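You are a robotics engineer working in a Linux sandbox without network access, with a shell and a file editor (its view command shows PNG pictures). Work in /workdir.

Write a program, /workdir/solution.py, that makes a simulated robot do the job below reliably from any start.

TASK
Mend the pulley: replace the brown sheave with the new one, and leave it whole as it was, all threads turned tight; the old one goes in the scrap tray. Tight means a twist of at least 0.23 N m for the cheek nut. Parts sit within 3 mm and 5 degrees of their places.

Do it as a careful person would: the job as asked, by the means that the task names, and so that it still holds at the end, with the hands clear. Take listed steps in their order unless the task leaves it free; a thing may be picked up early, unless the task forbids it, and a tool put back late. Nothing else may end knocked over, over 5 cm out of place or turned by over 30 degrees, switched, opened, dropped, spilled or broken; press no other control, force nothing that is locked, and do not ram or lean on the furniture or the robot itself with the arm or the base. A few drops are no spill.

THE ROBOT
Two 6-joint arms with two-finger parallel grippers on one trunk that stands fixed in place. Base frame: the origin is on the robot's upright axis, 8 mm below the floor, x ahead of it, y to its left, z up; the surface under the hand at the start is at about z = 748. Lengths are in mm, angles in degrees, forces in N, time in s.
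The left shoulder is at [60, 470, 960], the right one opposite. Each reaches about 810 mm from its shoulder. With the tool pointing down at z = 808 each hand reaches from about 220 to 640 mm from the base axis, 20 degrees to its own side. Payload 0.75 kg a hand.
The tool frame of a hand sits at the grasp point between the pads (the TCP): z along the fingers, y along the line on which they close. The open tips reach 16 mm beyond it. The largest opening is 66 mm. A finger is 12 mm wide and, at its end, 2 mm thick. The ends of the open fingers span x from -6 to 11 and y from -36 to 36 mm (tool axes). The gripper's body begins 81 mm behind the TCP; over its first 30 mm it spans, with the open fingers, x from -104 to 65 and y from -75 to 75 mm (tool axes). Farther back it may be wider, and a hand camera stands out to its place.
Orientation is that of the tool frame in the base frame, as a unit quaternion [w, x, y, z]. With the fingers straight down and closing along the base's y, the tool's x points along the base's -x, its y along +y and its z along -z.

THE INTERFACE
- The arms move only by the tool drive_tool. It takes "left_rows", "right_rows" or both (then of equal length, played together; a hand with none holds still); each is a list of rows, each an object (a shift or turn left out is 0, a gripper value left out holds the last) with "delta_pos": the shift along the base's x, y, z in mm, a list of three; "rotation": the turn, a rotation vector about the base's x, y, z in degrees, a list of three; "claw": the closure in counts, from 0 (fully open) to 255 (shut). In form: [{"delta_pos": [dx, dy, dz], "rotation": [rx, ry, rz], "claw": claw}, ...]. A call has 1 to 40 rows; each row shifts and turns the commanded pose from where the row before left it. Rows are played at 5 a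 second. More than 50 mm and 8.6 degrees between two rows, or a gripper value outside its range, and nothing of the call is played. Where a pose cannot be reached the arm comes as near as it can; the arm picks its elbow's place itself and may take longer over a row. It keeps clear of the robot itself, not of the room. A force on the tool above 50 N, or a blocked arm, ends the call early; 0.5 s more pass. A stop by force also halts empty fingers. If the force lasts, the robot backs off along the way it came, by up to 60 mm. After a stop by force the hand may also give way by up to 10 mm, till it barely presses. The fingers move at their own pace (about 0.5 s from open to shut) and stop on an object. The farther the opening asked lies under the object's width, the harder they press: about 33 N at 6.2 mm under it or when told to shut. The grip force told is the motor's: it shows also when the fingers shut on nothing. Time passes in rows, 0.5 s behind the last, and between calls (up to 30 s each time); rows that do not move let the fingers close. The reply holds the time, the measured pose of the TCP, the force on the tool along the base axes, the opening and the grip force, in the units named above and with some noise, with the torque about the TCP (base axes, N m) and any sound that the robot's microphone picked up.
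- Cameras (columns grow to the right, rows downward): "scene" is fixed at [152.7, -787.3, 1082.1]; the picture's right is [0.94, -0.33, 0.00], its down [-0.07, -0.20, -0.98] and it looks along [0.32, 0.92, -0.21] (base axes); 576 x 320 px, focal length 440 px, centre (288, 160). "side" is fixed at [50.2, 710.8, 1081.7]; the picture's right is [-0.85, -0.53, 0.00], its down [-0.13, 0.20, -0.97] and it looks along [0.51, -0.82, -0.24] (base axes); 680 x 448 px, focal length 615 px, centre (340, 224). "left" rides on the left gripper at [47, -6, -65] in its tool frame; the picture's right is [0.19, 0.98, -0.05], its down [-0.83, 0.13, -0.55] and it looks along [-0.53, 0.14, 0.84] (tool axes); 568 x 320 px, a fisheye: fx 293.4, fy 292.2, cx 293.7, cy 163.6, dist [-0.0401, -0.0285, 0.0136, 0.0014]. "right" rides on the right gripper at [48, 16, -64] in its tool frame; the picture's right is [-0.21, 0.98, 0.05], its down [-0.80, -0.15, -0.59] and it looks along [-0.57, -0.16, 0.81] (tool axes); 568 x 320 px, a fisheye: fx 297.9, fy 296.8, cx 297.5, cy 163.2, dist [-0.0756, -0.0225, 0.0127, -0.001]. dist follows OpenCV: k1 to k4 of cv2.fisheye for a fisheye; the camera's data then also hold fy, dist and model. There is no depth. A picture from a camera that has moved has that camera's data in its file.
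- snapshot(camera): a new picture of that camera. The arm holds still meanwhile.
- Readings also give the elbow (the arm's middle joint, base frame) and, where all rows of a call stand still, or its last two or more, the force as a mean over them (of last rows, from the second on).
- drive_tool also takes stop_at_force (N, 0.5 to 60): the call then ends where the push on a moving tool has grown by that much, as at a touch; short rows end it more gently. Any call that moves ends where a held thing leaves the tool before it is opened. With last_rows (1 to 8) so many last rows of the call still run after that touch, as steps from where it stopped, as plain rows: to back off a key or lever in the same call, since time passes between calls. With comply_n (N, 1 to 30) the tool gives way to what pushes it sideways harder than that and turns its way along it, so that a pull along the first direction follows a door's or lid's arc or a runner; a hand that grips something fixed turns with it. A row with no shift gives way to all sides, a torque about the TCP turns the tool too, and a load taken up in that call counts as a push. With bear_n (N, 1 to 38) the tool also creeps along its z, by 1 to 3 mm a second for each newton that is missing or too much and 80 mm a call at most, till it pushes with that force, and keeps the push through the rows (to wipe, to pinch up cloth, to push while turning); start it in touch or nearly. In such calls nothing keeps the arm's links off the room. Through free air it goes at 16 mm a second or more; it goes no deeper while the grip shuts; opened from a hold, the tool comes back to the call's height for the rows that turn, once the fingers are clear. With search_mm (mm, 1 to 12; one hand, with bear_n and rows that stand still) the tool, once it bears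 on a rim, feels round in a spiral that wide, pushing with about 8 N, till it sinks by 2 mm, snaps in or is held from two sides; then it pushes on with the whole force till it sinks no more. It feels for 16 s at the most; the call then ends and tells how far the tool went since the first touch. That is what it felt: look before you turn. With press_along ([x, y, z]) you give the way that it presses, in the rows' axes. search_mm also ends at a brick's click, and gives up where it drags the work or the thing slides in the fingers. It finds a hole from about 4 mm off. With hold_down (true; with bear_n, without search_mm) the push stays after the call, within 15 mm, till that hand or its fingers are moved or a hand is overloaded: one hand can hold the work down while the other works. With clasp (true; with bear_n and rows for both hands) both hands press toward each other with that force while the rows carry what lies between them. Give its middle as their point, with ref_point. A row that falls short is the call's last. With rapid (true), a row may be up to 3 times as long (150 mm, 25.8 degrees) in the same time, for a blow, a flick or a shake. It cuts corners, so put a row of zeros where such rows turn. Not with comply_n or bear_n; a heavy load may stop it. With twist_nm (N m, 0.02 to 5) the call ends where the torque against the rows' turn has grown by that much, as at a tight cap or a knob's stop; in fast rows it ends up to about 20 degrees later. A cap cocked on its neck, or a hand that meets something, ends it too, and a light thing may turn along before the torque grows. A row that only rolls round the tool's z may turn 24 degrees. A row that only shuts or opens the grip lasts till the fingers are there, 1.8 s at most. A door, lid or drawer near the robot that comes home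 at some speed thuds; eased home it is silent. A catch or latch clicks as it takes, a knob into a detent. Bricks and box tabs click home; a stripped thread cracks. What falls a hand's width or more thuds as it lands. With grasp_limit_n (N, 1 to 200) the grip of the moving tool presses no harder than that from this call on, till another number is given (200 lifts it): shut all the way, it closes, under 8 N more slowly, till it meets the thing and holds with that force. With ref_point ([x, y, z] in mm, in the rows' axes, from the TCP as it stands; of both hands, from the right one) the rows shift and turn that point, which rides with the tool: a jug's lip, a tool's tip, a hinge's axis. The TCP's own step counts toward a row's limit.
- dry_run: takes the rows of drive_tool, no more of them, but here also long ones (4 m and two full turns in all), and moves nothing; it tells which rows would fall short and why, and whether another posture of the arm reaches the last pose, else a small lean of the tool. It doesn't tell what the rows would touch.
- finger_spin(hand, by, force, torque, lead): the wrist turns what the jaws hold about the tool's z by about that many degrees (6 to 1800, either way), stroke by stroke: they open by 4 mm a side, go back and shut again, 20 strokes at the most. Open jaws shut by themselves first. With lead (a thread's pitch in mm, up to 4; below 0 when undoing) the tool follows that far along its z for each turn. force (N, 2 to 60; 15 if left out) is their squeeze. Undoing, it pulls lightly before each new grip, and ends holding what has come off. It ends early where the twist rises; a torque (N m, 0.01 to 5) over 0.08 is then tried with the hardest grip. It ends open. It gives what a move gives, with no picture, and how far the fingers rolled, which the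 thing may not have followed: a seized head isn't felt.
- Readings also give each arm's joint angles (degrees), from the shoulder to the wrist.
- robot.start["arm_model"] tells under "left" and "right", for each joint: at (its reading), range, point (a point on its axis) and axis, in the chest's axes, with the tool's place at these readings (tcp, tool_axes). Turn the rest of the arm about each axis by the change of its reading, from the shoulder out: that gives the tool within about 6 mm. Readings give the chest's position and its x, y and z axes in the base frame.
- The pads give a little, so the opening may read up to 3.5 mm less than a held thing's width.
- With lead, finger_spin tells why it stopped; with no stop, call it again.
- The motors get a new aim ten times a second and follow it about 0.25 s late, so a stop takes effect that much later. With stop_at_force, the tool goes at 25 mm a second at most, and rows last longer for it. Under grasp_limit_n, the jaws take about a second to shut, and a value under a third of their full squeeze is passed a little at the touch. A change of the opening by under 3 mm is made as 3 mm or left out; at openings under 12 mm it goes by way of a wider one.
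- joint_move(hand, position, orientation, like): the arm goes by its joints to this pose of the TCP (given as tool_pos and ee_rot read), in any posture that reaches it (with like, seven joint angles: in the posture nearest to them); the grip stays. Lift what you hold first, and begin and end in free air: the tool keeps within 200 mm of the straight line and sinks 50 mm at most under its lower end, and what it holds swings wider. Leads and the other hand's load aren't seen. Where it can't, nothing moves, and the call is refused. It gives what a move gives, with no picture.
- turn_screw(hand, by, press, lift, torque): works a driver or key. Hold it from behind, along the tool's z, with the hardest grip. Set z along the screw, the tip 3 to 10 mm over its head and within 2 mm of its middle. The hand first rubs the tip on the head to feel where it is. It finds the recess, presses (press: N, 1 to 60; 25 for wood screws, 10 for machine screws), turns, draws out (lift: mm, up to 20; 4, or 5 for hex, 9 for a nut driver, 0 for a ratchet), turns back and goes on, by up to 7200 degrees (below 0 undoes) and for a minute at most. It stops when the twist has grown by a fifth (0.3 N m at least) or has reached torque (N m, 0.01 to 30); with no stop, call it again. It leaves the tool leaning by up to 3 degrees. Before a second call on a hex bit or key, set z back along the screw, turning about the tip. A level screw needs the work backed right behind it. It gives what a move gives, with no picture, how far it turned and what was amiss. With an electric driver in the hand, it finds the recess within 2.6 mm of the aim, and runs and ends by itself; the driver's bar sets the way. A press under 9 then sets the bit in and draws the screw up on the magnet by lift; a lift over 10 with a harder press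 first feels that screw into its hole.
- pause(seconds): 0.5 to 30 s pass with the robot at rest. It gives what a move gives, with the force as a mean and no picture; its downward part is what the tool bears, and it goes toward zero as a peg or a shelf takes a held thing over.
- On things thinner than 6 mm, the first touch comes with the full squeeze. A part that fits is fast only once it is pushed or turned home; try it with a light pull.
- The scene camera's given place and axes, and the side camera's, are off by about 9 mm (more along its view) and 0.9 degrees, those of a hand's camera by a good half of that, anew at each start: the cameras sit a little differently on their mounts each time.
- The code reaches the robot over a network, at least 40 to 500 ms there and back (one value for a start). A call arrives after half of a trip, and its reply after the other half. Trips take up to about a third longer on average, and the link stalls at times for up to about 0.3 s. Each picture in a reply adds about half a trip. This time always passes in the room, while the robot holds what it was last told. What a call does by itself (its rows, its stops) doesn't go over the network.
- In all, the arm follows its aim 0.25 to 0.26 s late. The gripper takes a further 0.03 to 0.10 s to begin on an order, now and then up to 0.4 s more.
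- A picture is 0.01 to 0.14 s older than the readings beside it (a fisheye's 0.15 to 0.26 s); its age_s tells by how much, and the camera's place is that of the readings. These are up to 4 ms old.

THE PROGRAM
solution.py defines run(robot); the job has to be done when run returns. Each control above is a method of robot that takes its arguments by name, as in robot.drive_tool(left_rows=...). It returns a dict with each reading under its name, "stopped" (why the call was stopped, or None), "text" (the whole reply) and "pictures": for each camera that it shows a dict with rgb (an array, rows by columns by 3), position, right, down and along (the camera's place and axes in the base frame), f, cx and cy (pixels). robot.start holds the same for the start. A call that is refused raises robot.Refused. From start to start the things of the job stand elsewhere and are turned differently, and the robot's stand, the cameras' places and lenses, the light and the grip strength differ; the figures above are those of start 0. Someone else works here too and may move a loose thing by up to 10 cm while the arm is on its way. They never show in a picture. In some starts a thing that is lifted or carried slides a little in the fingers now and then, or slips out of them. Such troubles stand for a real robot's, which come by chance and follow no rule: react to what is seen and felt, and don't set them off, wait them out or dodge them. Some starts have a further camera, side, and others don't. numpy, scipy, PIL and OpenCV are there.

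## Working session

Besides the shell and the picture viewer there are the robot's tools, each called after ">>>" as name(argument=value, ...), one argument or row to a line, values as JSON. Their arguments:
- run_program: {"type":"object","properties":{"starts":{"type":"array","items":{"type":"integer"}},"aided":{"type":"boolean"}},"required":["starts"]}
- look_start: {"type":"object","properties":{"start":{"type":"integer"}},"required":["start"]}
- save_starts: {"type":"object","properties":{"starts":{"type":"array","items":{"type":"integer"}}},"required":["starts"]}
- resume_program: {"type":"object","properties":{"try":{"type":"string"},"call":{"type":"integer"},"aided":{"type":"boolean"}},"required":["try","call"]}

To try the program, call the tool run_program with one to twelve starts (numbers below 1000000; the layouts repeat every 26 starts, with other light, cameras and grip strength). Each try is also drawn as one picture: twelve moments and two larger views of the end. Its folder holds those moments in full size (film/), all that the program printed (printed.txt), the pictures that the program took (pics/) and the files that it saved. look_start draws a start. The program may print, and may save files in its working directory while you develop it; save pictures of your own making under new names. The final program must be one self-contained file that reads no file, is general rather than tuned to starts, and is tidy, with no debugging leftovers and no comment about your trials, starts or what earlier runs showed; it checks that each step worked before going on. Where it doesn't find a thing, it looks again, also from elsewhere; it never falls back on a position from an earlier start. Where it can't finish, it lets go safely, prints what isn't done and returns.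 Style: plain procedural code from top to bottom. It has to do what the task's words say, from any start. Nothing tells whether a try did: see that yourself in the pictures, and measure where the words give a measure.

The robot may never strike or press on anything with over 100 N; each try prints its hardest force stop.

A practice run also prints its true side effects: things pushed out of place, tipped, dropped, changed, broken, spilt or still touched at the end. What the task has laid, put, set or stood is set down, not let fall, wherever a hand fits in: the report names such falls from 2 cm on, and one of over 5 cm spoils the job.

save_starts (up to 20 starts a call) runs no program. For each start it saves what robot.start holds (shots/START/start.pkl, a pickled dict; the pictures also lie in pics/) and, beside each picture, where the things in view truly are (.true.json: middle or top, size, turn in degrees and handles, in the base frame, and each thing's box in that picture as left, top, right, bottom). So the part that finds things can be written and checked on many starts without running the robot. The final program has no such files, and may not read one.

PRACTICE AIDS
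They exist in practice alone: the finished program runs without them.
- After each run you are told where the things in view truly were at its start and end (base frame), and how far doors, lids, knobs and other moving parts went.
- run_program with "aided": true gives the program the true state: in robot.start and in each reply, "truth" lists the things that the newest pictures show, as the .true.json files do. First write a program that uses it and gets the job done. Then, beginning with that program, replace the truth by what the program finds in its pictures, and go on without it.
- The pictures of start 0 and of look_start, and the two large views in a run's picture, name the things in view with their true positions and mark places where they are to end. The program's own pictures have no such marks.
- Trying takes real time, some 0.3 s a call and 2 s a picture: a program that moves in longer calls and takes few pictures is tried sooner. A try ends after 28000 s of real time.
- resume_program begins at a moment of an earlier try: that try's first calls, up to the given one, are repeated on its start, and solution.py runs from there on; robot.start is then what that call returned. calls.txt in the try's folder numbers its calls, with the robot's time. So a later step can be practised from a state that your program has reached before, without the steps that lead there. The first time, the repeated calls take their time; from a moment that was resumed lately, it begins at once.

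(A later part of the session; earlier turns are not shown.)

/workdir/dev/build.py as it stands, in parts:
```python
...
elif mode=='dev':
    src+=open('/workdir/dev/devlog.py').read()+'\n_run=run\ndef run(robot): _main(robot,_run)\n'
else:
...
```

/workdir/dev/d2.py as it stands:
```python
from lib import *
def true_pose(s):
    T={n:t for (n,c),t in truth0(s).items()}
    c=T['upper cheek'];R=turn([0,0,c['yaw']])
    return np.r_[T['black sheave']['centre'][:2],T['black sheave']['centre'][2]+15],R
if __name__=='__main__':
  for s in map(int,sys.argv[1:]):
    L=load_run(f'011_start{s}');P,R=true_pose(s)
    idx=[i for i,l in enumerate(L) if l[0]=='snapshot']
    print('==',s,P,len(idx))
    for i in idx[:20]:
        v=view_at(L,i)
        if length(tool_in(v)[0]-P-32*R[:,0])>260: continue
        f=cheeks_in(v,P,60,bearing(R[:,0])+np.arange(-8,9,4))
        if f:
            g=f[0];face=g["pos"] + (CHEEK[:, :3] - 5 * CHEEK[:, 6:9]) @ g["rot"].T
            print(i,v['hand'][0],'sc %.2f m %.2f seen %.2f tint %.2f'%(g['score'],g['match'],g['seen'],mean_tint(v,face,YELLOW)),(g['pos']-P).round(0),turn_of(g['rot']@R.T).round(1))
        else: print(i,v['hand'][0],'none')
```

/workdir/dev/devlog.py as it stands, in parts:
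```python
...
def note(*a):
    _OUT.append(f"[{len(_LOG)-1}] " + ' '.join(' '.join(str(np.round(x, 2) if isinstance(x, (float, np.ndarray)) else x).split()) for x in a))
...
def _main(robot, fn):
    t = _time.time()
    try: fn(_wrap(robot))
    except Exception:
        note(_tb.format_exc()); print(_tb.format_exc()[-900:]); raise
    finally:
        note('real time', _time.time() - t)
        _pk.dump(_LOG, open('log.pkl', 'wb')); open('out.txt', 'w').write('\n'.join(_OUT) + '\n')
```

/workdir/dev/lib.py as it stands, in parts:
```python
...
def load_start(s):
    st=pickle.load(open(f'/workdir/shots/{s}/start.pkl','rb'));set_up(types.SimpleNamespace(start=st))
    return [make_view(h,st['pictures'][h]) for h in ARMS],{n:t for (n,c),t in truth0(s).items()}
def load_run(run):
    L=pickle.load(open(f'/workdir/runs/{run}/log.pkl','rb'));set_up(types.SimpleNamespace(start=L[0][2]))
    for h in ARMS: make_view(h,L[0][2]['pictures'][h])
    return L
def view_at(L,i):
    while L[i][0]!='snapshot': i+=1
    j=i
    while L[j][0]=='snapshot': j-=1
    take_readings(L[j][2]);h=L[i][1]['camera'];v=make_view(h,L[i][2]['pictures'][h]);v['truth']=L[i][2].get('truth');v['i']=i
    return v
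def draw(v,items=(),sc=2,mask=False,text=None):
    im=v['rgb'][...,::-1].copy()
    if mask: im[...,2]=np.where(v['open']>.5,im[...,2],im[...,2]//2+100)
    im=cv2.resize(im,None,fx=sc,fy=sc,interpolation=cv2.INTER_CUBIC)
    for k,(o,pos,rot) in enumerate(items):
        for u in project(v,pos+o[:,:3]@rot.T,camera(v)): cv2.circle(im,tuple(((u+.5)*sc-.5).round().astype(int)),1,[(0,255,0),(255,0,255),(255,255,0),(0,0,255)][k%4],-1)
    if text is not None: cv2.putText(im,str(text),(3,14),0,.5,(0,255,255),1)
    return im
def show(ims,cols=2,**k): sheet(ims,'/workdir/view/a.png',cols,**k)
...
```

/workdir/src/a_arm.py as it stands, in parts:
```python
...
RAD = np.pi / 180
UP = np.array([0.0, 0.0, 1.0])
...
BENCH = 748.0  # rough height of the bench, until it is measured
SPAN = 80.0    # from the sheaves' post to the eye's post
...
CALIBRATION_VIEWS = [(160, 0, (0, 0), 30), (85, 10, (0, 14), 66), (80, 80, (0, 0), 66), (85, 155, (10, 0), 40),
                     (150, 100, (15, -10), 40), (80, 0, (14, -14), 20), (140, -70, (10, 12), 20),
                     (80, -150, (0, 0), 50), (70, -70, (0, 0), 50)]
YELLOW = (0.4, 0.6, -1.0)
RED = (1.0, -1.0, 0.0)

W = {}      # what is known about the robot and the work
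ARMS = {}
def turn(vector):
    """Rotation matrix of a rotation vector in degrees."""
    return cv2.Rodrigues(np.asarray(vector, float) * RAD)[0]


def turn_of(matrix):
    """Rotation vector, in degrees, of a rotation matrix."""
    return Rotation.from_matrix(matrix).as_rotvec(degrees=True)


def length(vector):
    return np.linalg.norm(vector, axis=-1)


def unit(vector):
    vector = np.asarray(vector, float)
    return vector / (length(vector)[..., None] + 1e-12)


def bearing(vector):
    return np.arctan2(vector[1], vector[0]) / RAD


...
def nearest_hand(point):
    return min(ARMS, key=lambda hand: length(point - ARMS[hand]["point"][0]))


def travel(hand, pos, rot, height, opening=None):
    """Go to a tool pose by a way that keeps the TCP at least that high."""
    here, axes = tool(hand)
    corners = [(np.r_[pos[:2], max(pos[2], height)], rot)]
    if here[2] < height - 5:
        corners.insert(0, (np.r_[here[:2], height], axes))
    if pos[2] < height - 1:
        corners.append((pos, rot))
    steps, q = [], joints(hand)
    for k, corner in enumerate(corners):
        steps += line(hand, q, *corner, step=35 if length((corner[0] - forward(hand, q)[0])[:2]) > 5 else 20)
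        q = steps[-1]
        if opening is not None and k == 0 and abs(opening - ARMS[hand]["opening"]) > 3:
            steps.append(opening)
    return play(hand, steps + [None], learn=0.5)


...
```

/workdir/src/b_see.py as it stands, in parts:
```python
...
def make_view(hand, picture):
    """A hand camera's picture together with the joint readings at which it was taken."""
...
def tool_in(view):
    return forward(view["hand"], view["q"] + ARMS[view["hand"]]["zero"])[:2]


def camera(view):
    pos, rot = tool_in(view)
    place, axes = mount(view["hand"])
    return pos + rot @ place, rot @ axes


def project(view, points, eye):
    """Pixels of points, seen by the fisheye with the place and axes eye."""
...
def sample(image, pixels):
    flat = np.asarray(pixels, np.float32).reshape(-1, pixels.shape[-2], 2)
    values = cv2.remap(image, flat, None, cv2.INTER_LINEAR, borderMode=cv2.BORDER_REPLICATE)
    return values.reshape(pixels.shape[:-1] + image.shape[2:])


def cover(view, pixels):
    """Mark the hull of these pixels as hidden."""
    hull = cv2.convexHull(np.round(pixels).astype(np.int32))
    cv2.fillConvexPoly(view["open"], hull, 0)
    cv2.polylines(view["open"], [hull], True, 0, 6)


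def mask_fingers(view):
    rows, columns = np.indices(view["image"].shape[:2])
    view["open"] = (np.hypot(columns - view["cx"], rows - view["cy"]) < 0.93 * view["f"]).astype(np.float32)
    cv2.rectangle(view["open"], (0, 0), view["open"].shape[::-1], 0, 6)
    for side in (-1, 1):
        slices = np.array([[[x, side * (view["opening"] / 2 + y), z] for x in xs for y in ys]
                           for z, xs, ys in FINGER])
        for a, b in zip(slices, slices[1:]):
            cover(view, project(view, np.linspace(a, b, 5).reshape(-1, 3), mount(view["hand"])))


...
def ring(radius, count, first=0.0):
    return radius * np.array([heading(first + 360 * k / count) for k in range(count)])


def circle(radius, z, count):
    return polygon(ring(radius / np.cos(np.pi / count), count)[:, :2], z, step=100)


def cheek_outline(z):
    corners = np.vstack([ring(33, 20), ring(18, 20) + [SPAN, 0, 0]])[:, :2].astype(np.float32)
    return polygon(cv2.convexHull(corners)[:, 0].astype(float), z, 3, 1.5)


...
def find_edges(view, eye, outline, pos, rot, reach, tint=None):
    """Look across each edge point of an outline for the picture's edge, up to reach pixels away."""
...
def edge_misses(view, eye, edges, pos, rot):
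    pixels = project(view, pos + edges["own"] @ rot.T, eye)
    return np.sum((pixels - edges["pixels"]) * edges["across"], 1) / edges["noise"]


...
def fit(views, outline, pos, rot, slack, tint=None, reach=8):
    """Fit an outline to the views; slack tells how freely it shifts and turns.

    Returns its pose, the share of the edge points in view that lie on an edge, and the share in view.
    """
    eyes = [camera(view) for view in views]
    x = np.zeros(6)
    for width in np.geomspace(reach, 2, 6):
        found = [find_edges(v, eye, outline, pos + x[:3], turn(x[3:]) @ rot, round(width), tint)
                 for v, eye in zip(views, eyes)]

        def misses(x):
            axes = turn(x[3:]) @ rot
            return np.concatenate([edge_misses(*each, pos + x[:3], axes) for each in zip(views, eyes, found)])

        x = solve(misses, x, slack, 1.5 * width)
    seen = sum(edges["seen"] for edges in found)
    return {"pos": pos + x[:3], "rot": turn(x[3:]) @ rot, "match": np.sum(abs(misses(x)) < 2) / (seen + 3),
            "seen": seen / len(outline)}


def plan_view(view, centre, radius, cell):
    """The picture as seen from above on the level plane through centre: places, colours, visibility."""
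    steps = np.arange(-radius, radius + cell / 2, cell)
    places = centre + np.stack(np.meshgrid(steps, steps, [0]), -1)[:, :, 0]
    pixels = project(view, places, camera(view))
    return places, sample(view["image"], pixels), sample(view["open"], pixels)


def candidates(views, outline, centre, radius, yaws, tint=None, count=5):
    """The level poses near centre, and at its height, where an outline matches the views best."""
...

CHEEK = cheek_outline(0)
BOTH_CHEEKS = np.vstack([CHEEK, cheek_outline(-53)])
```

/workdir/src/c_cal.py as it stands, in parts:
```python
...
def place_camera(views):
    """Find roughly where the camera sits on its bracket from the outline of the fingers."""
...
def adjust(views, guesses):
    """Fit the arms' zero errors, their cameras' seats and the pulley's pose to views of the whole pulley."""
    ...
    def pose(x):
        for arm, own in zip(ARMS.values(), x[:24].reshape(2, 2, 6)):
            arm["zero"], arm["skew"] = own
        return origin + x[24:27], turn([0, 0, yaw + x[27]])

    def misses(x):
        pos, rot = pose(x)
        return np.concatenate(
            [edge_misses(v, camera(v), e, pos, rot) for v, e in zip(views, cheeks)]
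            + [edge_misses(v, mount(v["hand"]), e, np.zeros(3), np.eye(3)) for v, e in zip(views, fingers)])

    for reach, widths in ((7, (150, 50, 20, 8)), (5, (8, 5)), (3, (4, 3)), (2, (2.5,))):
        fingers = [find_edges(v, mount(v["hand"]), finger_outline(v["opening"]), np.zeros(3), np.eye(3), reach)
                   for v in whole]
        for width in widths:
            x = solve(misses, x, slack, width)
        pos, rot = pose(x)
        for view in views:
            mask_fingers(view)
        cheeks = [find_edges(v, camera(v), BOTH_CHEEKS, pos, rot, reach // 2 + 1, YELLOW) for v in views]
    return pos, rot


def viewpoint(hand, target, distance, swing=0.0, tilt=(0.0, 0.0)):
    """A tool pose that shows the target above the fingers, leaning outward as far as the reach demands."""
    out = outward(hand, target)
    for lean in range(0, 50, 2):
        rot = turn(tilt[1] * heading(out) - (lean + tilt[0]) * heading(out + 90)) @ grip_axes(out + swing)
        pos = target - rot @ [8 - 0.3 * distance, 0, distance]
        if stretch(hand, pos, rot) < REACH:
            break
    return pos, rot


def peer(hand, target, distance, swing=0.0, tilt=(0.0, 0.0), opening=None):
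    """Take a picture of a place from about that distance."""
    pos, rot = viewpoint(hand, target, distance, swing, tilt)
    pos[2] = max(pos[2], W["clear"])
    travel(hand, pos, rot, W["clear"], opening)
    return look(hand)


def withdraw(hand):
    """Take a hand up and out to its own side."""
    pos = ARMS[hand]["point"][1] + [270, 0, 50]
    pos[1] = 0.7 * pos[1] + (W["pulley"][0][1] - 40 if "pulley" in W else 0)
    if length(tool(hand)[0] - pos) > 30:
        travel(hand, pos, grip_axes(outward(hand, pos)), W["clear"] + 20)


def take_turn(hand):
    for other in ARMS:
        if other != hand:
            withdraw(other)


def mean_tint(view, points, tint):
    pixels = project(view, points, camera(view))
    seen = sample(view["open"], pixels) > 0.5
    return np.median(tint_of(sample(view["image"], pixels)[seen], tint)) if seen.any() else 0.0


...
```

View /workdir/view/a.png

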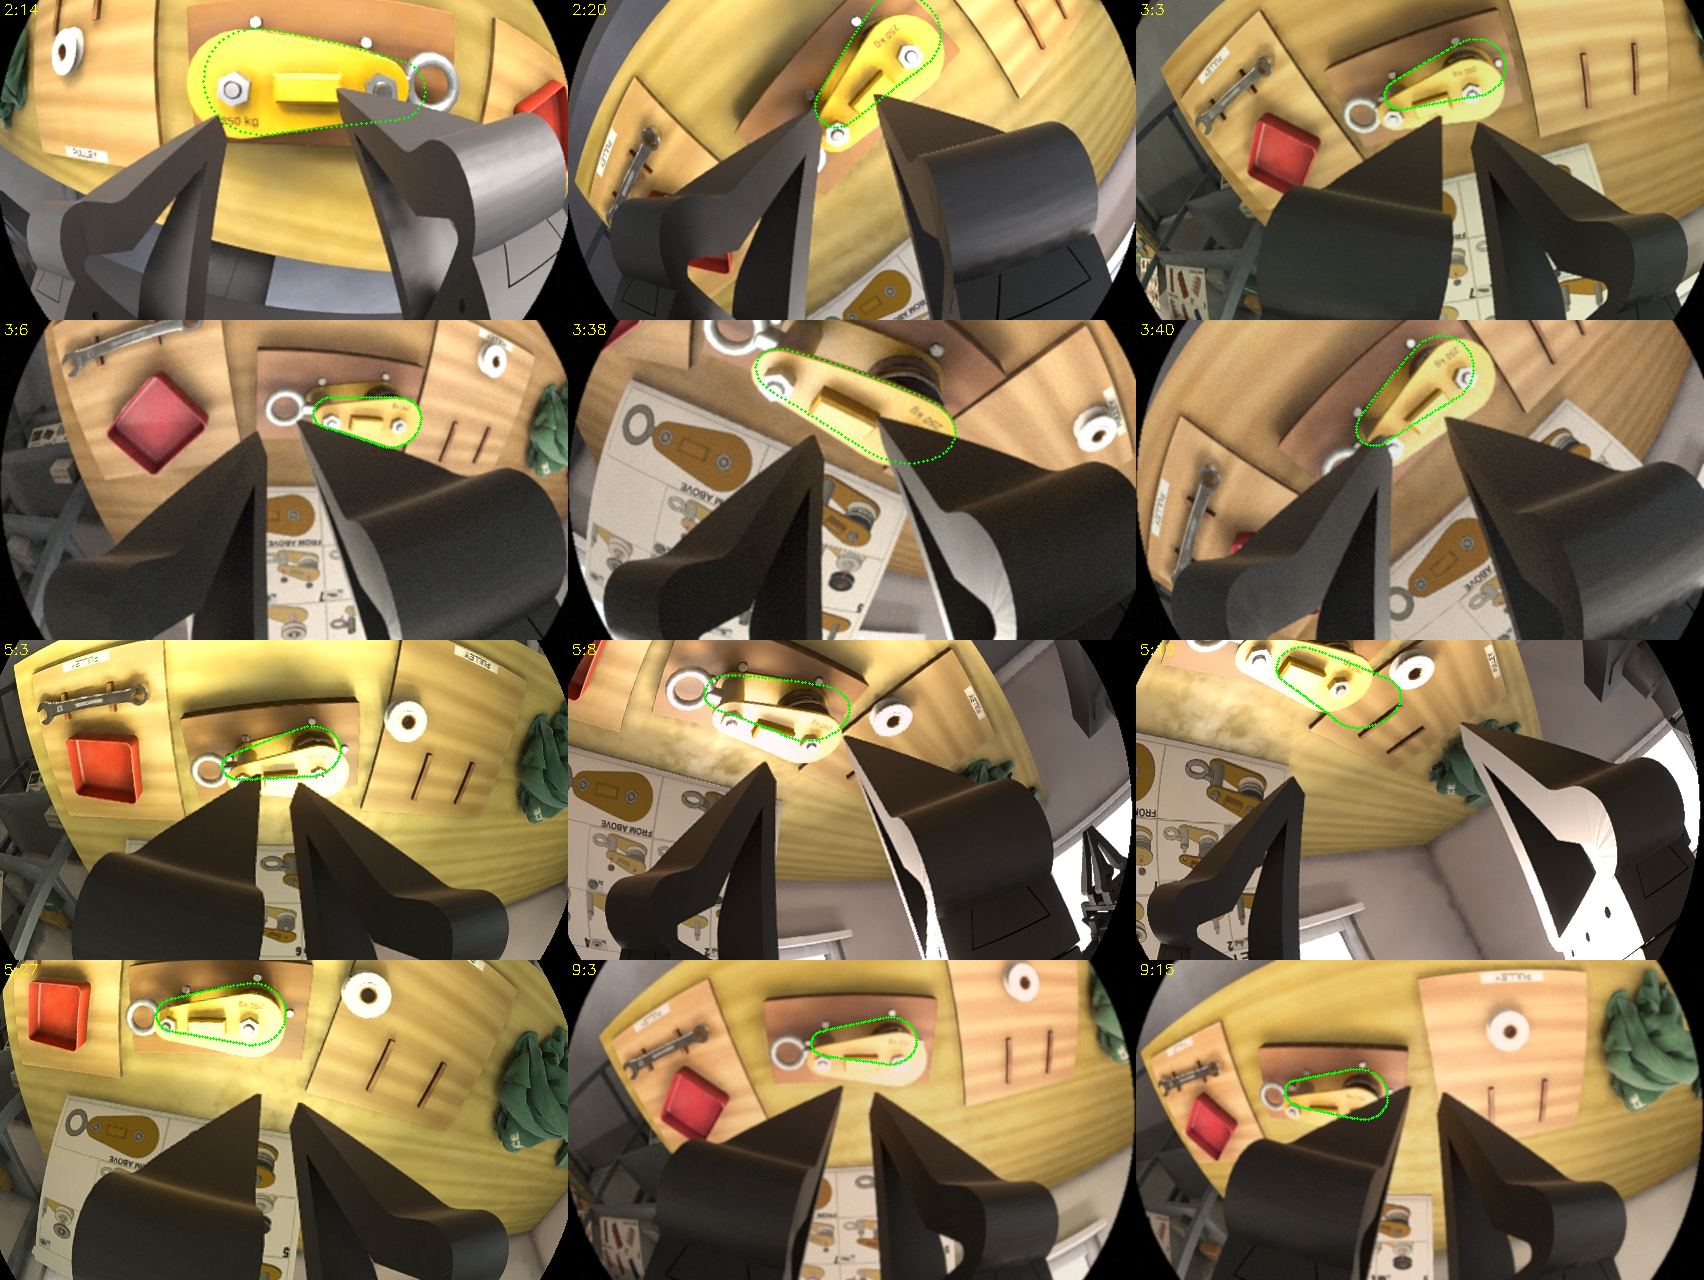

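```bash
cd /workdir
cat > dev/d4.py <<'E'
from d2 import *
import copy,time
def gather():
    D=[]
    for s in (2,3,5,7,9,14,20,24):
        L=load_run(f'011_start{s}');P,R=true_pose(s)
        for i,l in enumerate(L):
            if l[0]!='snapshot': continue
            v=view_at(L,i)
            px=project(v,P+CHEEK[:,:3]@R.T,camera(v))
            if (sample(v['open'],px)>.5).mean()>.65 and length(tool_in(v)[0]-P)<300: D.append((s,i,v,P,R,copy.deepcopy(ARMS)))
    for s in range(26):
        vs,T=load_start(s);P,R=true_pose(s)
        for v in vs:
            px=project(v,P+CHEEK[:,:3]@R.T,camera(v))
            if (sample(v['open'],px)>.5).mean()>.65: D.append((s,v['hand'][0],v,P,R,copy.deepcopy(ARMS)))
    return D
if __name__=='__main__':
    D=gather();print(len(D),sum(isinstance(d[1],str) for d in D))
    for tint in [(0,1,0),(0.2,1,-0.2),(0.3,1,-0.4),(-.3,1.3,-.2)]:
        M=[]
        for s,i,v,P,R,A in D:
            ARMS.update(A);fs=[]
            for pos,rot in candidates([v],CHEEK,P,60,bearing(R[:,0])+np.arange(-8,9,4),tint,5):
                fs.append(fit([v],CHEEK,pos,rot,[20,20,15,3,3,10],tint))
            g=max(fs,key=lambda g:g['match']*g['seen']**.5) if fs else dict(match=0,pos=P+99)
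            M.append((g['match'],length(g['pos']-P)))
        M=np.array(M);print(tint,np.percentile(M[:,0],[2,10,25,50]),(M[:,1]>22).sum())
E
cd dev && time python3 d4.py
```

```text
135 12
(0, 1, 0) [0.68 0.79 0.87 0.92] 14
(0.2, 1, -0.2) [0.52 0.73 0.88 0.93] 14
(0.3, 1, -0.4) [0.44 0.69 0.85 0.93] 14
(-0.3, 1.3, -0.2) [0.57 0.77 0.88 0.93] 14
real	0m52.262s
user	0m51.503s
sys	0m0.596s
```

```bash
cd /workdir && cat > dev/d5.py <<'E'
from d4 import *
D=gather();tint=(0,1,0);res=[]
for s,i,v,P,R,A in D:
    ARMS.update(A);fs=[]
    for pos,rot in candidates([v],CHEEK,np.array([450,0,830.]),350,np.arange(0,360,6),tint,6):
        g=fit([v],CHEEK,pos,rot,[20,20,15,3,3,10],tint);g['s']=g['match']*g['seen']**.5;fs.append(g)
    fs.sort(key=lambda g:-g['s'])
    ok=[g for g in fs if length(g['pos']-P)<45 and abs(turn_of(g['rot']@R.T)[2])<9]
    bad=[g for g in fs if not any(g is o for o in ok)]
    res.append((ok[0]['s'] if ok else 0,bad[0]['s'] if bad else 0,s,i,(ok[0]['pos']-P).round() if ok else None,draw(v,[(CHEEK,g['pos'],g['rot']) for g in ok[:1]+bad[:1]],sc=1,text=f'{s}:{i}')))
res.sort(key=lambda r:r[0]-r[1])
for r in res[:10]: print('%.2f %.2f'%r[:2],r[2:5])
print(np.sort([r[1] for r in res])[-10:])
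far=[r for r in res if r[4] is not None and length(r[4])>22]
print([(r[2],r[3],round(r[0],2),r[4].tolist()) for r in far])
show([r[5] for r in res[:6]+far[:3]],3)
E
cd dev && time python3 d5.py
```

```text
0.00 0.65 (2, 3, None)
0.00 0.64 (9, 15, None)
0.00 0.57 (9, 34, None)
0.00 0.55 (5, 27, None)
0.00 0.54 (2, 76, None)
0.00 0.54 (5, 20, None)
0.00 0.53 (14, 48, None)
0.00 0.52 (5, 8, None)
0.00 0.52 (5, 3, None)
0.00 0.52 (2, 6, None)
[0.65 0.65 0.65 0.66 0.66 0.68 0.68 0.68 0.7  0.84]
[(14, 6, np.float64(0.62), [-25.0, -20.0, 30.0]), (7, 35, np.float64(0.43), [-14.0, 27.0, 9.0]), (8, 'l', np.float64(0.56), [18.0, 13.0, 12.0]), (5, 10, np.float64(0.51), [-10.0, -5.0, 19.0]), (7, 20, np.float64(0.51), [3.0, 19.0, 17.0]), (20, 44, np.float64(0.59), [8.0, 10.0, 19.0]), (20, 70, np.float64(0.61), [7.0, 10.0, 19.0]), (9, 64, np.float64(0.83), [-5.0, 10.0, 22.0]), (2, 59, np.float64(0.86), [24.0, -4.0, -3.0]), (9, 62, np.float64(0.87), [-1.0, 8.0, 25.0]), (4, 'r', np.float64(0.88), [-10.0, 20.0, 25.0]), (9, 49, np.float64(0.93), [-11.0, -20.0, 1.0]), (9, 6, np.float64(0.96), [-17.0, 20.0, 21.0])]
real	2m40.264s
user	2m33.471s
sys	0m7.048s
```

View /workdir/view/a.png

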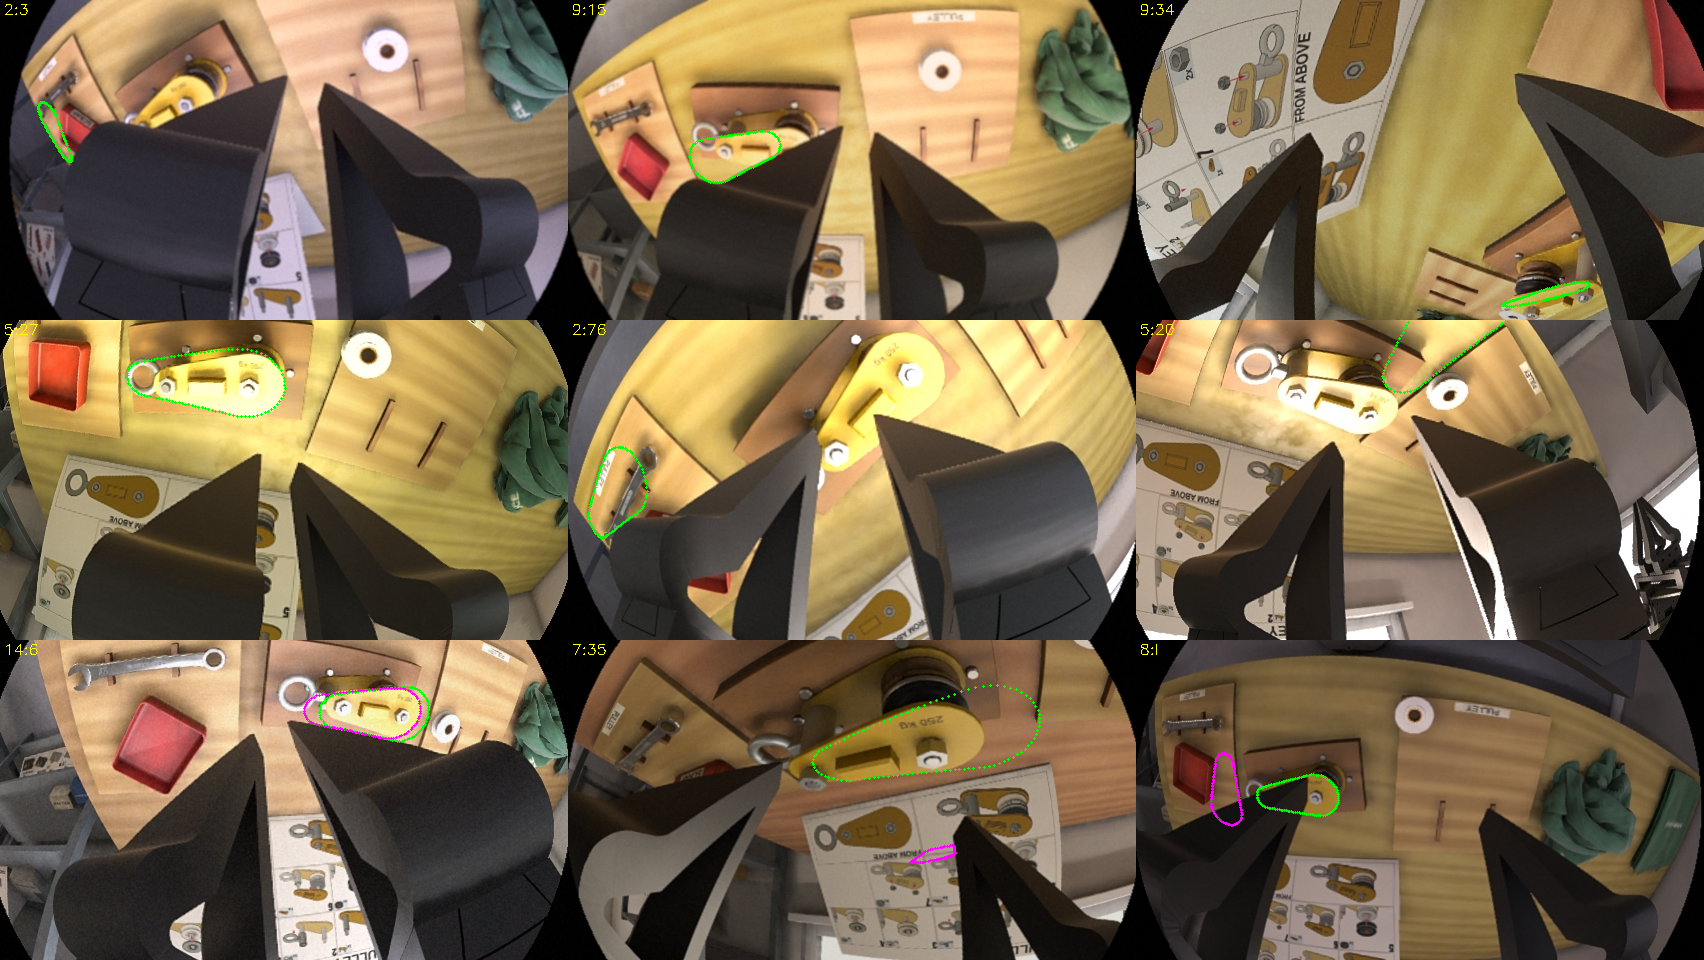

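```bash
cd /workdir && tail -n +2 dev/t3.py | cut -c1-260; cd dev; python3 - <<'E'
from d2 import *
print([int(true_pose(s)[0][2]) for s in range(26)])
for (n,c),t in truth0(2).items(): print(n,{k:v for k,v in t.items() if k in('size','centre','top','yaw')})
E
```

```text
def body(robot):
    set_up(robot);t0=_time.time()
    b=truth('brown sheave',robot.start)[0]['centre'];s=min((0,1,17),key=lambda s:abs(ZZ[s,'left']['obj'][0]-b[0]))
    for h in ARMS: ARMS[h]['zero']=np.array(ZZ[s,h]['zero'])
    def at(h,x,y,z): Z=ZZ[s,h];return np.array(Z['obj'])+turn([0,0,Z['yaw']])@[x,y,z]
    def far(h,P): return length((P-ARMS[h]['point'][0])[:2])
    def out(h,P): return bearing(P-ARMS[h]['point'][0])
    def best(x): return min(ARMS,key=lambda h:far(h,at(h,x,0,0)))
    def st(w,h,P,G,name):
        p,r=tool(h);r0=W['reply'];robot.snapshot(camera=h);T=truth(name)
        t=min(T,key=lambda t:length(t['centre']-P)) if T else dict(centre=P,yaw=None,tilt=None)
        note(w,(p+r@G-P).round(1),'F',ARMS[h]['force'].round(),'T7',joint_torques(h)[5],'op',ARMS[h]['opening'],r0[h+'_grasp_force'],r0['clock'],name[:5],(t['centre']-P).round(),t['yaw'],t['tilt'])
    def go(h,P,R,G,within=3.,**k): return move(h,P-R@G,R,within,**k)
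    def over(h,P,R,G,**k):
        p,r=tool(h);z=at(h,0,0,55)[2]
        if p[2]<z: move(h,[p[0],p[1],z],r,8,step=15)
        q=P-R@G;move(h,[q[0],q[1],z],R,5,**k);robot.snapshot(camera=h)
    def park(h):
        p,r=tool(h);move(h,[p[0],p[1],930],r,10);sg=1 if h=='left' else -1
        P=at(h,40,0,0);q=np.array([330,P[1]+sg*300,960]);move(h,q,grip_axes(out(h,q)),10)
    def down(h,P,R,G,name,past=5):
        p,r=tool(h);play(h,line(h,joints(h),P-R@G-past*UP,R,4),free=False);st('down',h,P,G,name)
        if (tool(h)[0]+R@G-P)[2]>1.5:
            for rad in(1,2,3):
                z=(tool(h)[0]+R@G-P)[2]
                play(h,[posture(h,P-R@G+(z-6)*UP+rad*heading(a),R) for a in range(0,361,45)],free=False);st('wiggle',h,P,G,name)
                if z-(tool(h)[0]+R@G-P)[2]>1.5:
                    play(h,line(h,joints(h),P-R@G-past*UP,R,4),free=False);st('down',h,P,G,name)
                    if (tool(h)[0]+R@G-P)[2]<1.5: break
        play(h,[joints(h)],free=False)
    def plan(h,P):
        need=far(h,P)-565;mu=np.clip(need/3.5,0,4);need-=3.5*mu
        half=120 if need<=0 else 60 if need<31 else 30
        lean=0 if need<=0 else np.arcsin(need/213/np.cos(half*RAD))/RAD
        return mu,half,lean
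    GN=np.array([2,0,13.])
    def nut_axes(h,P,mu,lean,yaw): return turn(-mu*heading(out(h,P)+90))@grip_axes(yaw,lean)
    def arc(h,P,mu,lean,a,b,z0,z1,step):
        n=int(np.ceil(abs(b-a)/step));o=[]
        for t in np.arange(1,n+1)/n:
            R=nut_axes(h,P,mu,lean,a+(b-a)*t);o.append(posture(h,P+UP*(z0+(z1-z0)*t)-R@GN,R))
        return o
    park('left');park('right')
    N={}
    for x in(80,0):
        h=best(x);P=at(h,x,0,0);t=min(truth('cheek nut',robot.start),key=lambda t:length(t['centre']-P))
        mu,half,lean=plan(h,P);o=out(h,P);a=o-half;a+=wrap(t['yaw']-90-a,60);z=max(t['centre'][2]-P[2],4)+1.5+lean/15
        note('NUT',x,h,far(h,P),mu,half,lean);step=24 if half>100 else 15
        R=nut_axes(h,P,mu,lean,a);over(h,P,R,GN,opening=26);go(h,P+(z+12)*UP,R,GN,.8);go(h,P+z*UP,R,GN,1,step=6);st('on',h,P,GN,'cheek nut')
        k=0
        while z<15.5+lean/15:
            z1=z+half/120;zz=min(z1,14.5+lean/15)
            play(h,[0. if k==0 else 14.5]+arc(h,P,mu,lean,a,a+2*half,min(z,zz),zz,step)+[None]+([] if k<2 else [26.]+arc(h,P,mu,lean,a+2*half,a,zz,zz,step)),free=k>=2,rapid=True)
            if k<2:
                st('turned',h,P,GN,'cheek nut');play(h,[26.]+arc(h,P,mu,lean,a+2*half,a,zz,zz,step),rapid=True)
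            z=z1;k+=1
            if k*half%240==0: st('stroke',h,P,GN,'cheek nut')
        a=o+wrap(a-o,60);R=grip_axes(a,max(0,(far(h,P)-565)/3.6));go(h,P+13*UP,R,GN,.8);play(h,[13.],free=False);st('grip',h,P,GN,'cheek nut')
        go(h,P+20*UP,R,GN,3,step=4);st('lift',h,P,GN,'cheek nut')
        S=at(h,x and 135 or -42,-45,-54);over(h,S,R,GN);go(h,S+8*UP,R,GN,1);down(h,S,R,GN,'cheek nut');play(h,[28.],free=False);over(h,S,R,GN);st('left',h,S,GN,'cheek nut')
        N[x]=(h,P,S,R,a,mu,half,lean,step);park(h)
    parts=[]
    for name,x,z,S,G,op in(('upper cheek',40,6,(75,-105,-72),[2,0,13],30),('black sheave',0,-15,(-20,-98,-72),[2,0,8],66),('divider disc',0,-29,(-20,-98,-58),[3,0,15],66),('brown sheave',0,-43,(-20,-98,-44),[2,0,9],66)):
        h=best(x);P=at(h,x,0,z);S=at(h,*S);G=np.array(G,float);o=out(h,P);a=o if x==0 else o+wrap(ZZ[s,h]['yaw']-o,180)
        R=grip_axes(a,max(0,(far(h,P)-565)/3.6/np.cos((a-o)*RAD)));note(name,h,a)
        over(h,P,R,G,opening=op);go(h,P+22*UP,R,G,.8);st('near',h,P,G,name);go(h,P,R,G,1,step=6);play(h,[0.],free=False);st('grip',h,P,G,name)
        go(h,at(h,x,0,32),R,G,3,step=5);st('lift',h,P,G,name)
        over(h,S,R,G);go(h,S+10*UP,R,G,1);down(h,S,R,G,name);play(h,[float(op)],free=False);over(h,S,R,G);st('left',h,S,G,name)
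        over(h,P,R,G);parts.append((name,x,h,P,S,R,G,op));park(h);tell('pulley frame','lifting eye')
    for name,x,h,P,S,R,G,op in parts[::-1]:
        over(h,S,R,G,opening=op);go(h,S+22*UP,R,G,.8);st('near',h,S,G,name);go(h,S,R,G,1,step=6);play(h,[0.],free=False);st('grip',h,S,G,name)
        over(h,P,R,G);go(h,at(h,x,0,27),R,G,.6);st('above',h,P,G,name);down(h,P,R,G,name);play(h,[float(op)],free=False);over(h,P,R,G);st('left',h,P,G,name);park(h)
    for x,(h,P,S,R,a,mu,half,lean,step) in N.items():
        over(h,S,R,GN,opening=28);go(h,S+15*UP,R,GN,.8);st('near',h,S,GN,'cheek nut');go(h,S+UP,R,GN,1,step=6);play(h,[13.],free=False);st('grip',h,S,GN,'cheek nut')
        over(h,P,R,GN);go(h,P+21*UP,R,GN,.6);st('above',h,P,GN,'cheek nut');down(h,P+14*UP,R,GN,'cheek nut');play(h,[26.],free=False);st('open',h,P,GN,'cheek nut')
        o=out(h,P);b=o+half+wrap(a-o-half,60);z=14.5+lean/15;k=0
        play(h,arc(h,P,mu,lean,a+.1,b,z,z,step),rapid=True)
        for k in range(1400//half):
            z1=max(z-half/120,5.5+lean/15)
            play(h,[14.5]+arc(h,P,mu,lean,b,b-2*half,z-2,z1-2,step),free=False,rapid=True);z=z1;tq=abs(joint_torques(h)[5])
            if (k+1)*half%240==0 or tq>.07 or z<7.5: st('turned',h,P,GN,'cheek nut')
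            play(h,[26.]+arc(h,P,mu,lean,b-2*half,b,z,z,step),rapid=True)
            if tq>.07: break
        st('seated',h,P,GN,'cheek nut');t=min(truth('cheek nut'),key=lambda t:length(t['centre']-P))
        a=o+20+wrap(t['yaw']-90-o-20,60);play(h,arc(h,P,mu,lean,b+.1,a,z,z,step),rapid=True);play(h,[0.],free=False)
        for k in range(14):
            play(h,arc(h,P,mu,lean,a,a-4,z,z,8),free=False);a-=4;st('tight',h,P,GN,'cheek nut')
        play(h,[26.],free=False);over(h,P,R,GN);park(h)
[830, 829, 820, 821, 814, 815, 831, 817, 820, 818, 829, 825, 821, 815, 818, 819, 817, 824, 815, 818, 817, 828, 824, 822, 830, 813]
new sheave {'centre': [465.0, 155.0, 757.0], 'size': [56.0, 56.0, 20.0], 'yaw': 66.0}
divider disc {'centre': [440.0, -78.0, 791.0], 'size': [56.0, 56.0, 8.0], 'yaw': -84.0}
black sheave {'centre': [440.0, -78.0, 805.0], 'size': [56.0, 56.0, 20.0], 'yaw': -84.0}
lifting eye {'centre': [451.0, -187.0, 791.0], 'size': [83.0, 54.0, 48.0], 'yaw': -84.0}
upper cheek {'centre': [443.0, -111.0, 823.0], 'size': [131.0, 66.0, 15.0], 'yaw': -84.0}
cheek nut {'centre': [440.0, -78.0, 826.0], 'size': [17.0, 20.0, 8.0], 'yaw': 147.0}
cheek nut {'centre': [448.0, -158.0, 825.0], 'size': [17.0, 20.0, 8.0], 'yaw': 108.0}
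brown sheave {'centre': [440.0, -78.0, 777.0], 'size': [56.0, 56.0, 20.0], 'yaw': -84.0}
pulley scrap {'top': [430.0, -395.0, 751.0], 'size': [114.0, 94.0], 'yaw': -145.0}
scrap tray {'centre': [430.0, -395.0, 762.0], 'size': [120.0, 100.0, 30.0], 'yaw': -145.0}
pulley parts board {'centre': [394.0, -411.0, 747.0], 'size': [250.0, 280.0, 19.0], 'yaw': -90.0}
pulley spanner {'centre': [323.0, -411.0, 760.0], 'size': [215.0, 39.0, 11.0], 'yaw': -90.0}
pulley frame {'centre': [443.0, -111.0, 797.0], 'size': [131.0, 66.0, 70.0], 'yaw': -84.0}
pulley parts board {'centre': [462.0, 150.0, 746.0], 'size': [250.0, 280.0, 17.0], 'yaw': -87.0}
pulley jig {'centre': [445.0, -128.0, 752.0], 'size': [215.0, 120.0, 29.0], 'yaw': -84.0}
leaflet {'centre': [760.0, -226.0, 870.0], 'size': [420.0, 193.0, 265.0], 'yaw': -84.0}
```

```bash
cd /workdir && cat dev/m2.py && cp -r src dev/src_bak1 && cd dev && cp cal.pkl cal_old.pkl && time python3 m2.py | head -30
```

```text
from lib import *
import time
exec(open('/workdir/dev/t3.py').read().split('\n')[0]);CAL={}
for s in(0,1,17):
  L=load_run(f'005_start{s}');I=[i for i,l in enumerate(L) if l[0]=='snapshot']
  for sub in(I[0::3],I[1::3],I):
    t=time.time();G=[];VV=[]
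    for h in ARMS:
        Z=ZZ[s,h];ARMS[h]['zero']=np.zeros(6)
        V=[view_at(L,i) for i in sub if L[i][1]['camera']==h];place_camera(V[:8])
        for v in V:
            mask_fingers(v)
            c=candidates([v],CHEEK,np.array(Z['obj']),40,Z['yaw']+np.array([-4,0,4]),YELLOW,1)
            if c:
                f=fit([v],CHEEK,*c[0],[20,20,15,3,3,10],YELLOW)
                if f['match']>.6 and f['seen']>.5: G.append(f);VV.append(v)
    pos,rot=adjust(VV,G);M=[]
    for z in(0,-53):
        E=[find_edges(v,camera(v),cheek_outline(z),pos,rot,3,YELLOW) for v in VV]
        r=np.concatenate([edge_misses(v,camera(v),e,pos,rot)*e['noise'] for v,e in zip(VV,E)]);n=np.concatenate([e['noise'] for e in E])
        M+=[np.median(r[n<1]),np.median(abs(r[n<1]))]
    o=[]
    for h in ARMS:
        Z=ZZ[s,h];P=np.array(Z['obj']);q=posture(h,P+16*UP,grip_axes(bearing(P-ARMS[h]['point'][0]),25))
        p0,r0,_=forward(h,q);p,r,_=forward(h,q-Z['zero']+ARMS[h]['zero']);o+=[((p-pos)-(p0-P)).round(1),turn_of(r@r0.T)[:2].round(1)]
    print(s,len(VV),(pos-Z['obj']).round(1),*o,np.array(M),round(time.time()-t))
  CAL[s]={h:(ARMS[h]['zero'],ARMS[h]['skew']) for h in ARMS},pos,rot
pickle.dump(CAL,open('/workdir/dev/cal.pkl','wb'))
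0 17 [ 1.4 -1.8 -1.2] [ 0.1 -0.3 -0.6] [ 0.4 -0.3] [ 0.3  0.2 -1.5] [-0.3 -0.1] [ 0.01  0.15 -0.03  0.47] 4
0 15 [-0.4 -2.4 -3.2] [-0.4  0.1 -0.4] [ 0.3 -0.2] [ 0.9  0.8 -1.4] [-0.5  0. ] [-0.    0.17  0.07  0.56] 4
0 49 [ 0.4 -2.4 -2.2] [-0.1 -0.2 -0.6] [ 0.4 -0.3] [ 0.7  0.5 -1.6] [-0.4  0.1] [-0.    0.18 -0.09  0.57] 11
1 17 [ 2.   0.4 -2.1] [-0.1 -0.1 -1. ] [0.2 0. ] [-0.  -0.3 -0.2] [0.1 0.1] [-0.02  0.16  0.1   0.45] 4
1 14 [ 1.8  0.3 -1.4] [-0.3 -0.3 -1. ] [ 0.2 -0. ] [-0.4  0.1 -0.2] [ 0.1 -0.1] [-0.04  0.17 -0.19  0.4 ] 4
1 45 [ 1.9  0.3 -1.8] [-0.  -0.3 -1. ] [0.2 0. ] [-0.3 -0.2 -0.3] [ 0.1 -0. ] [-0.04  0.19  0.05  0.57] 10
17 16 [ 0.5 -0.6 -2.4] [ 0.2  0.2 -0.9] [0.1 0. ] [-0.4  0.5  0.4] [-0.3 -0.1] [-0.    0.14  0.02  0.46] 4
17 16 [-1.4  0.1 -0.6] [ 0.9  0.1 -1. ] [0.2 0.2] [-0.1  0.5  0.3] [-0.2 -0.1] [0.01 0.15 0.02 0.47] 4
17 48 [-0.9  0.4 -2.8] [ 0.3  0.1 -0.8] [0.3 0.1] [-0.1  0.   0.3] [-0.2  0.1] [-0.02  0.18 -0.09  0.64] 10
real	0m54.505s
user	1m16.534s
sys	0m0.537s
```

```bash
cd /workdir && python3 - <<'E'
import re
p='src/a_arm.py';s=open(p).read()
s=s.replace('''YELLOW = (0.4, 0.6, -1.0)
''','''BRIGHT = (0.0, 1.0, 0.0)
YELLOW = (0.4, 0.6, -1.0)
''')
open(p,'w').write(s)
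p='src/b_see.py';s=open(p).read()
s=s.replace('''def mask_fingers(view):''','''def behind(view, *solids):
    """A copy of a view without what these solids, each given by its corners, hide."""
    view = dict(view, open=view["open"].copy())
    eye = camera(view)
    for corners in solids:
        corners = corners[unit(corners - eye[0]) @ eye[1][:, 2] > 0.3]
        if len(corners):
            cover(view, project(view, corners, eye))
    return view


def mask_fingers(view):''')
s=s.replace('''def circle(radius, z, count):''','''def drum(top, radius, height):
    return top + np.vstack([ring(radius, 16), ring(radius, 16) - height * UP])


def circle(radius, z, count):''')
s=s.replace('''    Returns its pose, the share of the edge points in view that lie on an edge, and the share in view.
''','''    Returns its pose, the share of its points in view, the share of those that lie on an edge, and a score.
''')
s=s.replace('''    return {"pos": pos + x[:3], "rot": turn(x[3:]) @ rot, "match": np.sum(abs(misses(x)) < 2) / (seen + 3),
            "seen": seen / len(outline)}
''','''    match = np.sum(abs(misses(x)) < 2) / (seen + 3)
    seen /= len(outline) * len(views)
    return {"pos": pos + x[:3], "rot": turn(x[3:]) @ rot, "match": match, "seen": seen, "score": match * seen ** 0.5}
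''')
s=s.replace('''    pixels = project(view, places, camera(view))
    return places, sample(view["image"], pixels), sample(view["open"], pixels)
''','''    eye = camera(view)
    pixels = project(view, places, eye)
    return places, sample(view["image"], pixels), sample(view["open"], pixels) * (unit(eye[0] - places)[..., 2] > 0.5)
''')
s=s.replace('''CHEEK = cheek_outline(0)
BOTH_CHEEKS = np.vstack([CHEEK, cheek_outline(-53)])''','''def search(view, outline, centres, radius, yaws, slack, tint=None, count=3):
    """Fitted poses of an outline round each of these centres, the best first."""
    found = [fit([view], outline, pos, rot, slack, tint)
             for centre in centres for pos, rot in candidates([view], outline, centre, radius, yaws, tint, count)]
    return sorted(found, key=lambda guess: -guess["score"])


CHEEK = cheek_outline(0)
LOWER_CHEEK = cheek_outline(-53)
''')
open(p,'w').write(s)
p='src/c_cal.py';s=open(p).read()
s=s.replace('''            [edge_misses(v, camera(v), e, pos, rot) for v, e in zip(views, cheeks)]''','''            [edge_misses(v, camera(v), e, pos, rot) for v, e in zip(views + views, cheeks)]''')
s=s.replace('''        cheeks = [find_edges(v, camera(v), BOTH_CHEEKS, pos, rot, reach // 2 + 1, YELLOW) for v in views]
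''','''        solids = pos + CHEEK[:, :3] @ rot.T, drum(pos, 28, 53), drum(pos + SPAN * rot[:, 0], 14, 53)
        cheeks = [find_edges(v, camera(v), CHEEK, pos, rot, reach // 2 + 1, BRIGHT) for v in views]
        cheeks += [find_edges(behind(v, *solids), camera(v), LOWER_CHEEK, pos, rot, reach // 2 + 1, YELLOW) for v in views]
''')
s=s.replace('''        pos = target - rot @ [8 - 0.3 * distance, 0, distance]
        if stretch''','''        pos, sight = target - 8 * rot[:, 0], rot @ [-0.36, 0, 1]
        pos = pos - sight * max(distance, (W["clear"] - pos[2]) / max(-sight[2], 0.4))
        if stretch''')
s=s.replace('''    pos, rot = viewpoint(hand, target, distance, swing, tilt)
    pos[2] = max(pos[2], W["clear"])
    travel(hand, pos, rot, W["clear"], opening)
''','''    travel(hand, *viewpoint(hand, target, distance, swing, tilt), W["clear"], opening)
''')
a=s.index('def mean_tint');s=s[:a]+'''def cheek_in(view, centre, radius, yaws, rises):
    """The pose of the upper cheek in one view, or None."""
    found = search(view, CHEEK, centre + np.outer(rises, UP), radius, yaws, [20, 20, 15, 3, 3, 10], BRIGHT)
    return next((guess for guess in found if guess["score"] > 0.6 and guess["rot"][2, 2] > np.cos(11 * RAD)), None)


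def view_pulley(hand, guess):
    """Look at the pulley from several sides; returns the views that show it, each with its pose."""
    take_turn(hand)
    views, seen = [], []
    for k, (distance, swing, tilt, opening) in enumerate(CALIBRATION_VIEWS):
        views.append(peer(hand, guess["pos"] + 32 * guess["rot"][:, 0], distance, swing, tilt, opening))
        found = cheek_in(views[-1], guess["pos"], 60, bearing(guess["rot"][:, 0]) + np.arange(-8, 9, 4), (-12, 0, 12))
        if found:
            seen.append((views[-1], found))
            guess = dict(found, pos=np.median([g["pos"] for _, g in seen], 0))
            W["clear"] = guess["pos"][2] + 70
        note('view', hand, k, found and (found["score"], found["pos"].round()))  #dev
        if len(seen) < (k + 1) // 2:
            return []
    place_camera(views)
    shift = ARMS[hand]["skew"][:3]
    return [(view, fit([view], CHEEK, g["pos"] + tool_in(view)[1] @ shift, g["rot"], [9] * 3 + [2] * 3, BRIGHT, 4))
            for view, g in seen]


def calibrate():
    """Find the pulley, then calibrate both arms on it."""
    start = W["robot"].start
    views = [make_view(hand, start["pictures"][hand]) for hand in ARMS]
    middle = np.array([430, 0, BENCH + 82])
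    for x, y in ((470, 70), (430, 170), (520, 110), (350, 60)):
        W["clear"] = middle[2] + 120
        for hand, side in (("left", 1), ("right", -1)):
            take_turn(hand)
            views.append(peer(hand, np.array([x, side * y, middle[2]]), 170, 25 * side, opening=66))
        found = [cheek_in(view, middle, 300, np.arange(0, 360, 6), (-36, -24, -12, 0, 12, 24)) for view in views]
        for guess in sorted(filter(None, found), key=lambda guess: -guess["score"])[:2]:
            note('guess', guess["score"], guess["pos"])  #dev
            W["clear"] = middle[2] + 120
            near = nearest_hand(guess["pos"] + SPAN / 2 * guess["rot"][:, 0])
            first = view_pulley(near, guess)
            second = first and view_pulley(other_hand(near), max((g for _, g in first), key=lambda g: g["score"]))
            if second:
                views, guesses = map(list, zip(*first, *second))
                pos, rot = adjust(views, guesses)
                check = fit(views, CHEEK, pos, rot, [0.01] * 6, BRIGHT, 2)
                note('calibrated', len(views), check["match"], pos, bearing(rot[:, 0]), *[np.r_[a["zero"], a["skew"]].round(1) for a in ARMS.values()])  #dev
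                if check["match"] > 0.6:
                    W.update(pulley=(pos, rot), table=pos[2] - 82, clear=pos[2] + 55, views=views)
                    return True
            for arm in ARMS.values():
                arm.update(zero=np.zeros(6), skew=np.zeros(6))
        views = []
    return False
'''
s=s.replace('''    for other in ARMS:
        if other != hand:
            withdraw(other)
''','''    withdraw(other_hand(hand))
''')
open(p,'w').write(s)
p='src/a_arm.py';s=open(p).read()
s=s.replace('''def travel(hand''','''def other_hand(hand):
    return "left" if hand == "right" else "right"


def travel(hand''')
open(p,'w').write(s)
p='dev/m2.py';s=open(p).read()
s=s.replace("YELLOW,1)","BRIGHT,1)").replace("10],YELLOW)","10],BRIGHT)").replace("3,YELLOW)","3,YELLOW if z else BRIGHT)").replace("I[1::3],I)","I[1::3],I[2::3])")
open(p,'w').write(s)
p='dev/devlog.py';s=open(p).read()
s=s.replace("note(_tb.format_exc()); print(_tb.format_exc()[-900:]); raise","note('CRASH', _tb.format_exc()[-700:]); print('CRASH', _tb.format_exc()[-120:])")
open(p,'w').write(s)
E
cd dev && time python3 m2.py | head -30
```

```text
0 17 [ 2.3 -1.2  0.9] [ 0.  -0.4 -0.6] [ 0.3 -0.4] [-0.2 -0.1 -1.1] [-0.3 -0.4] [ 0.01  0.18 -0.1   0.44] 5
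0 17 [ 0.6 -1.8 -0.8] [-0.7  0.1 -0.4] [ 0.3 -0.4] [ 0.5  0.4 -1.1] [-0.4 -0.2] [0.01 0.19 0.01 0.71] 5
0 16 [ 2.3 -2.6  0.7] [-1.  -0.3 -0.5] [ 0.3 -0.7] [ 0.2  0.1 -1.1] [-0.3 -0.1] [ 0.    0.16 -0.16  0.52] 5
1 17 [2.7 0.4 0.5] [-0.1 -0.3 -1.1] [ 0.1 -0.1] [-0.2 -0.2  0.2] [ 0.2 -0.1] [-0.01  0.17  0.1   0.52] 5
1 16 [2.  0.5 0.9] [-0.3 -0.5 -1.1] [ 0.1 -0.1] [-1.  -0.3  0.4] [ 0.3 -0.4] [-0.    0.16 -0.31  0.53] 5
1 15 [1.7 0.7 0.2] [-0.7 -0.  -1.2] [ 0.2 -0.1] [-0.7 -0.6  0.4] [ 0.4 -0.1] [0.01 0.15 0.23 1.03] 4
17 17 [ 1.1 -0.6  0.3] [ 0.1  0.4 -1. ] [-0.  -0.1] [-0.7  0.5  0.5] [-0.2 -0.3] [-0.01  0.14  0.02  0.51] 5
17 16 [ 0.4 -0.9  1.7] [-0.2  0.4 -1.1] [-0.  -0.3] [-0.8  0.4  0.6] [-0.  -0.3] [0.   0.14 0.02 0.58] 5
17 15 [-0.1  0.7 -0. ] [-0.4 -0.  -0.6] [ 0.2 -0.1] [-0.7 -0.3  0.5] [ 0.1 -0.2] [-0.02  0.21 -0.36  0.82] 4
real	0m43.184s
user	1m6.112s
sys	0m0.551s
```

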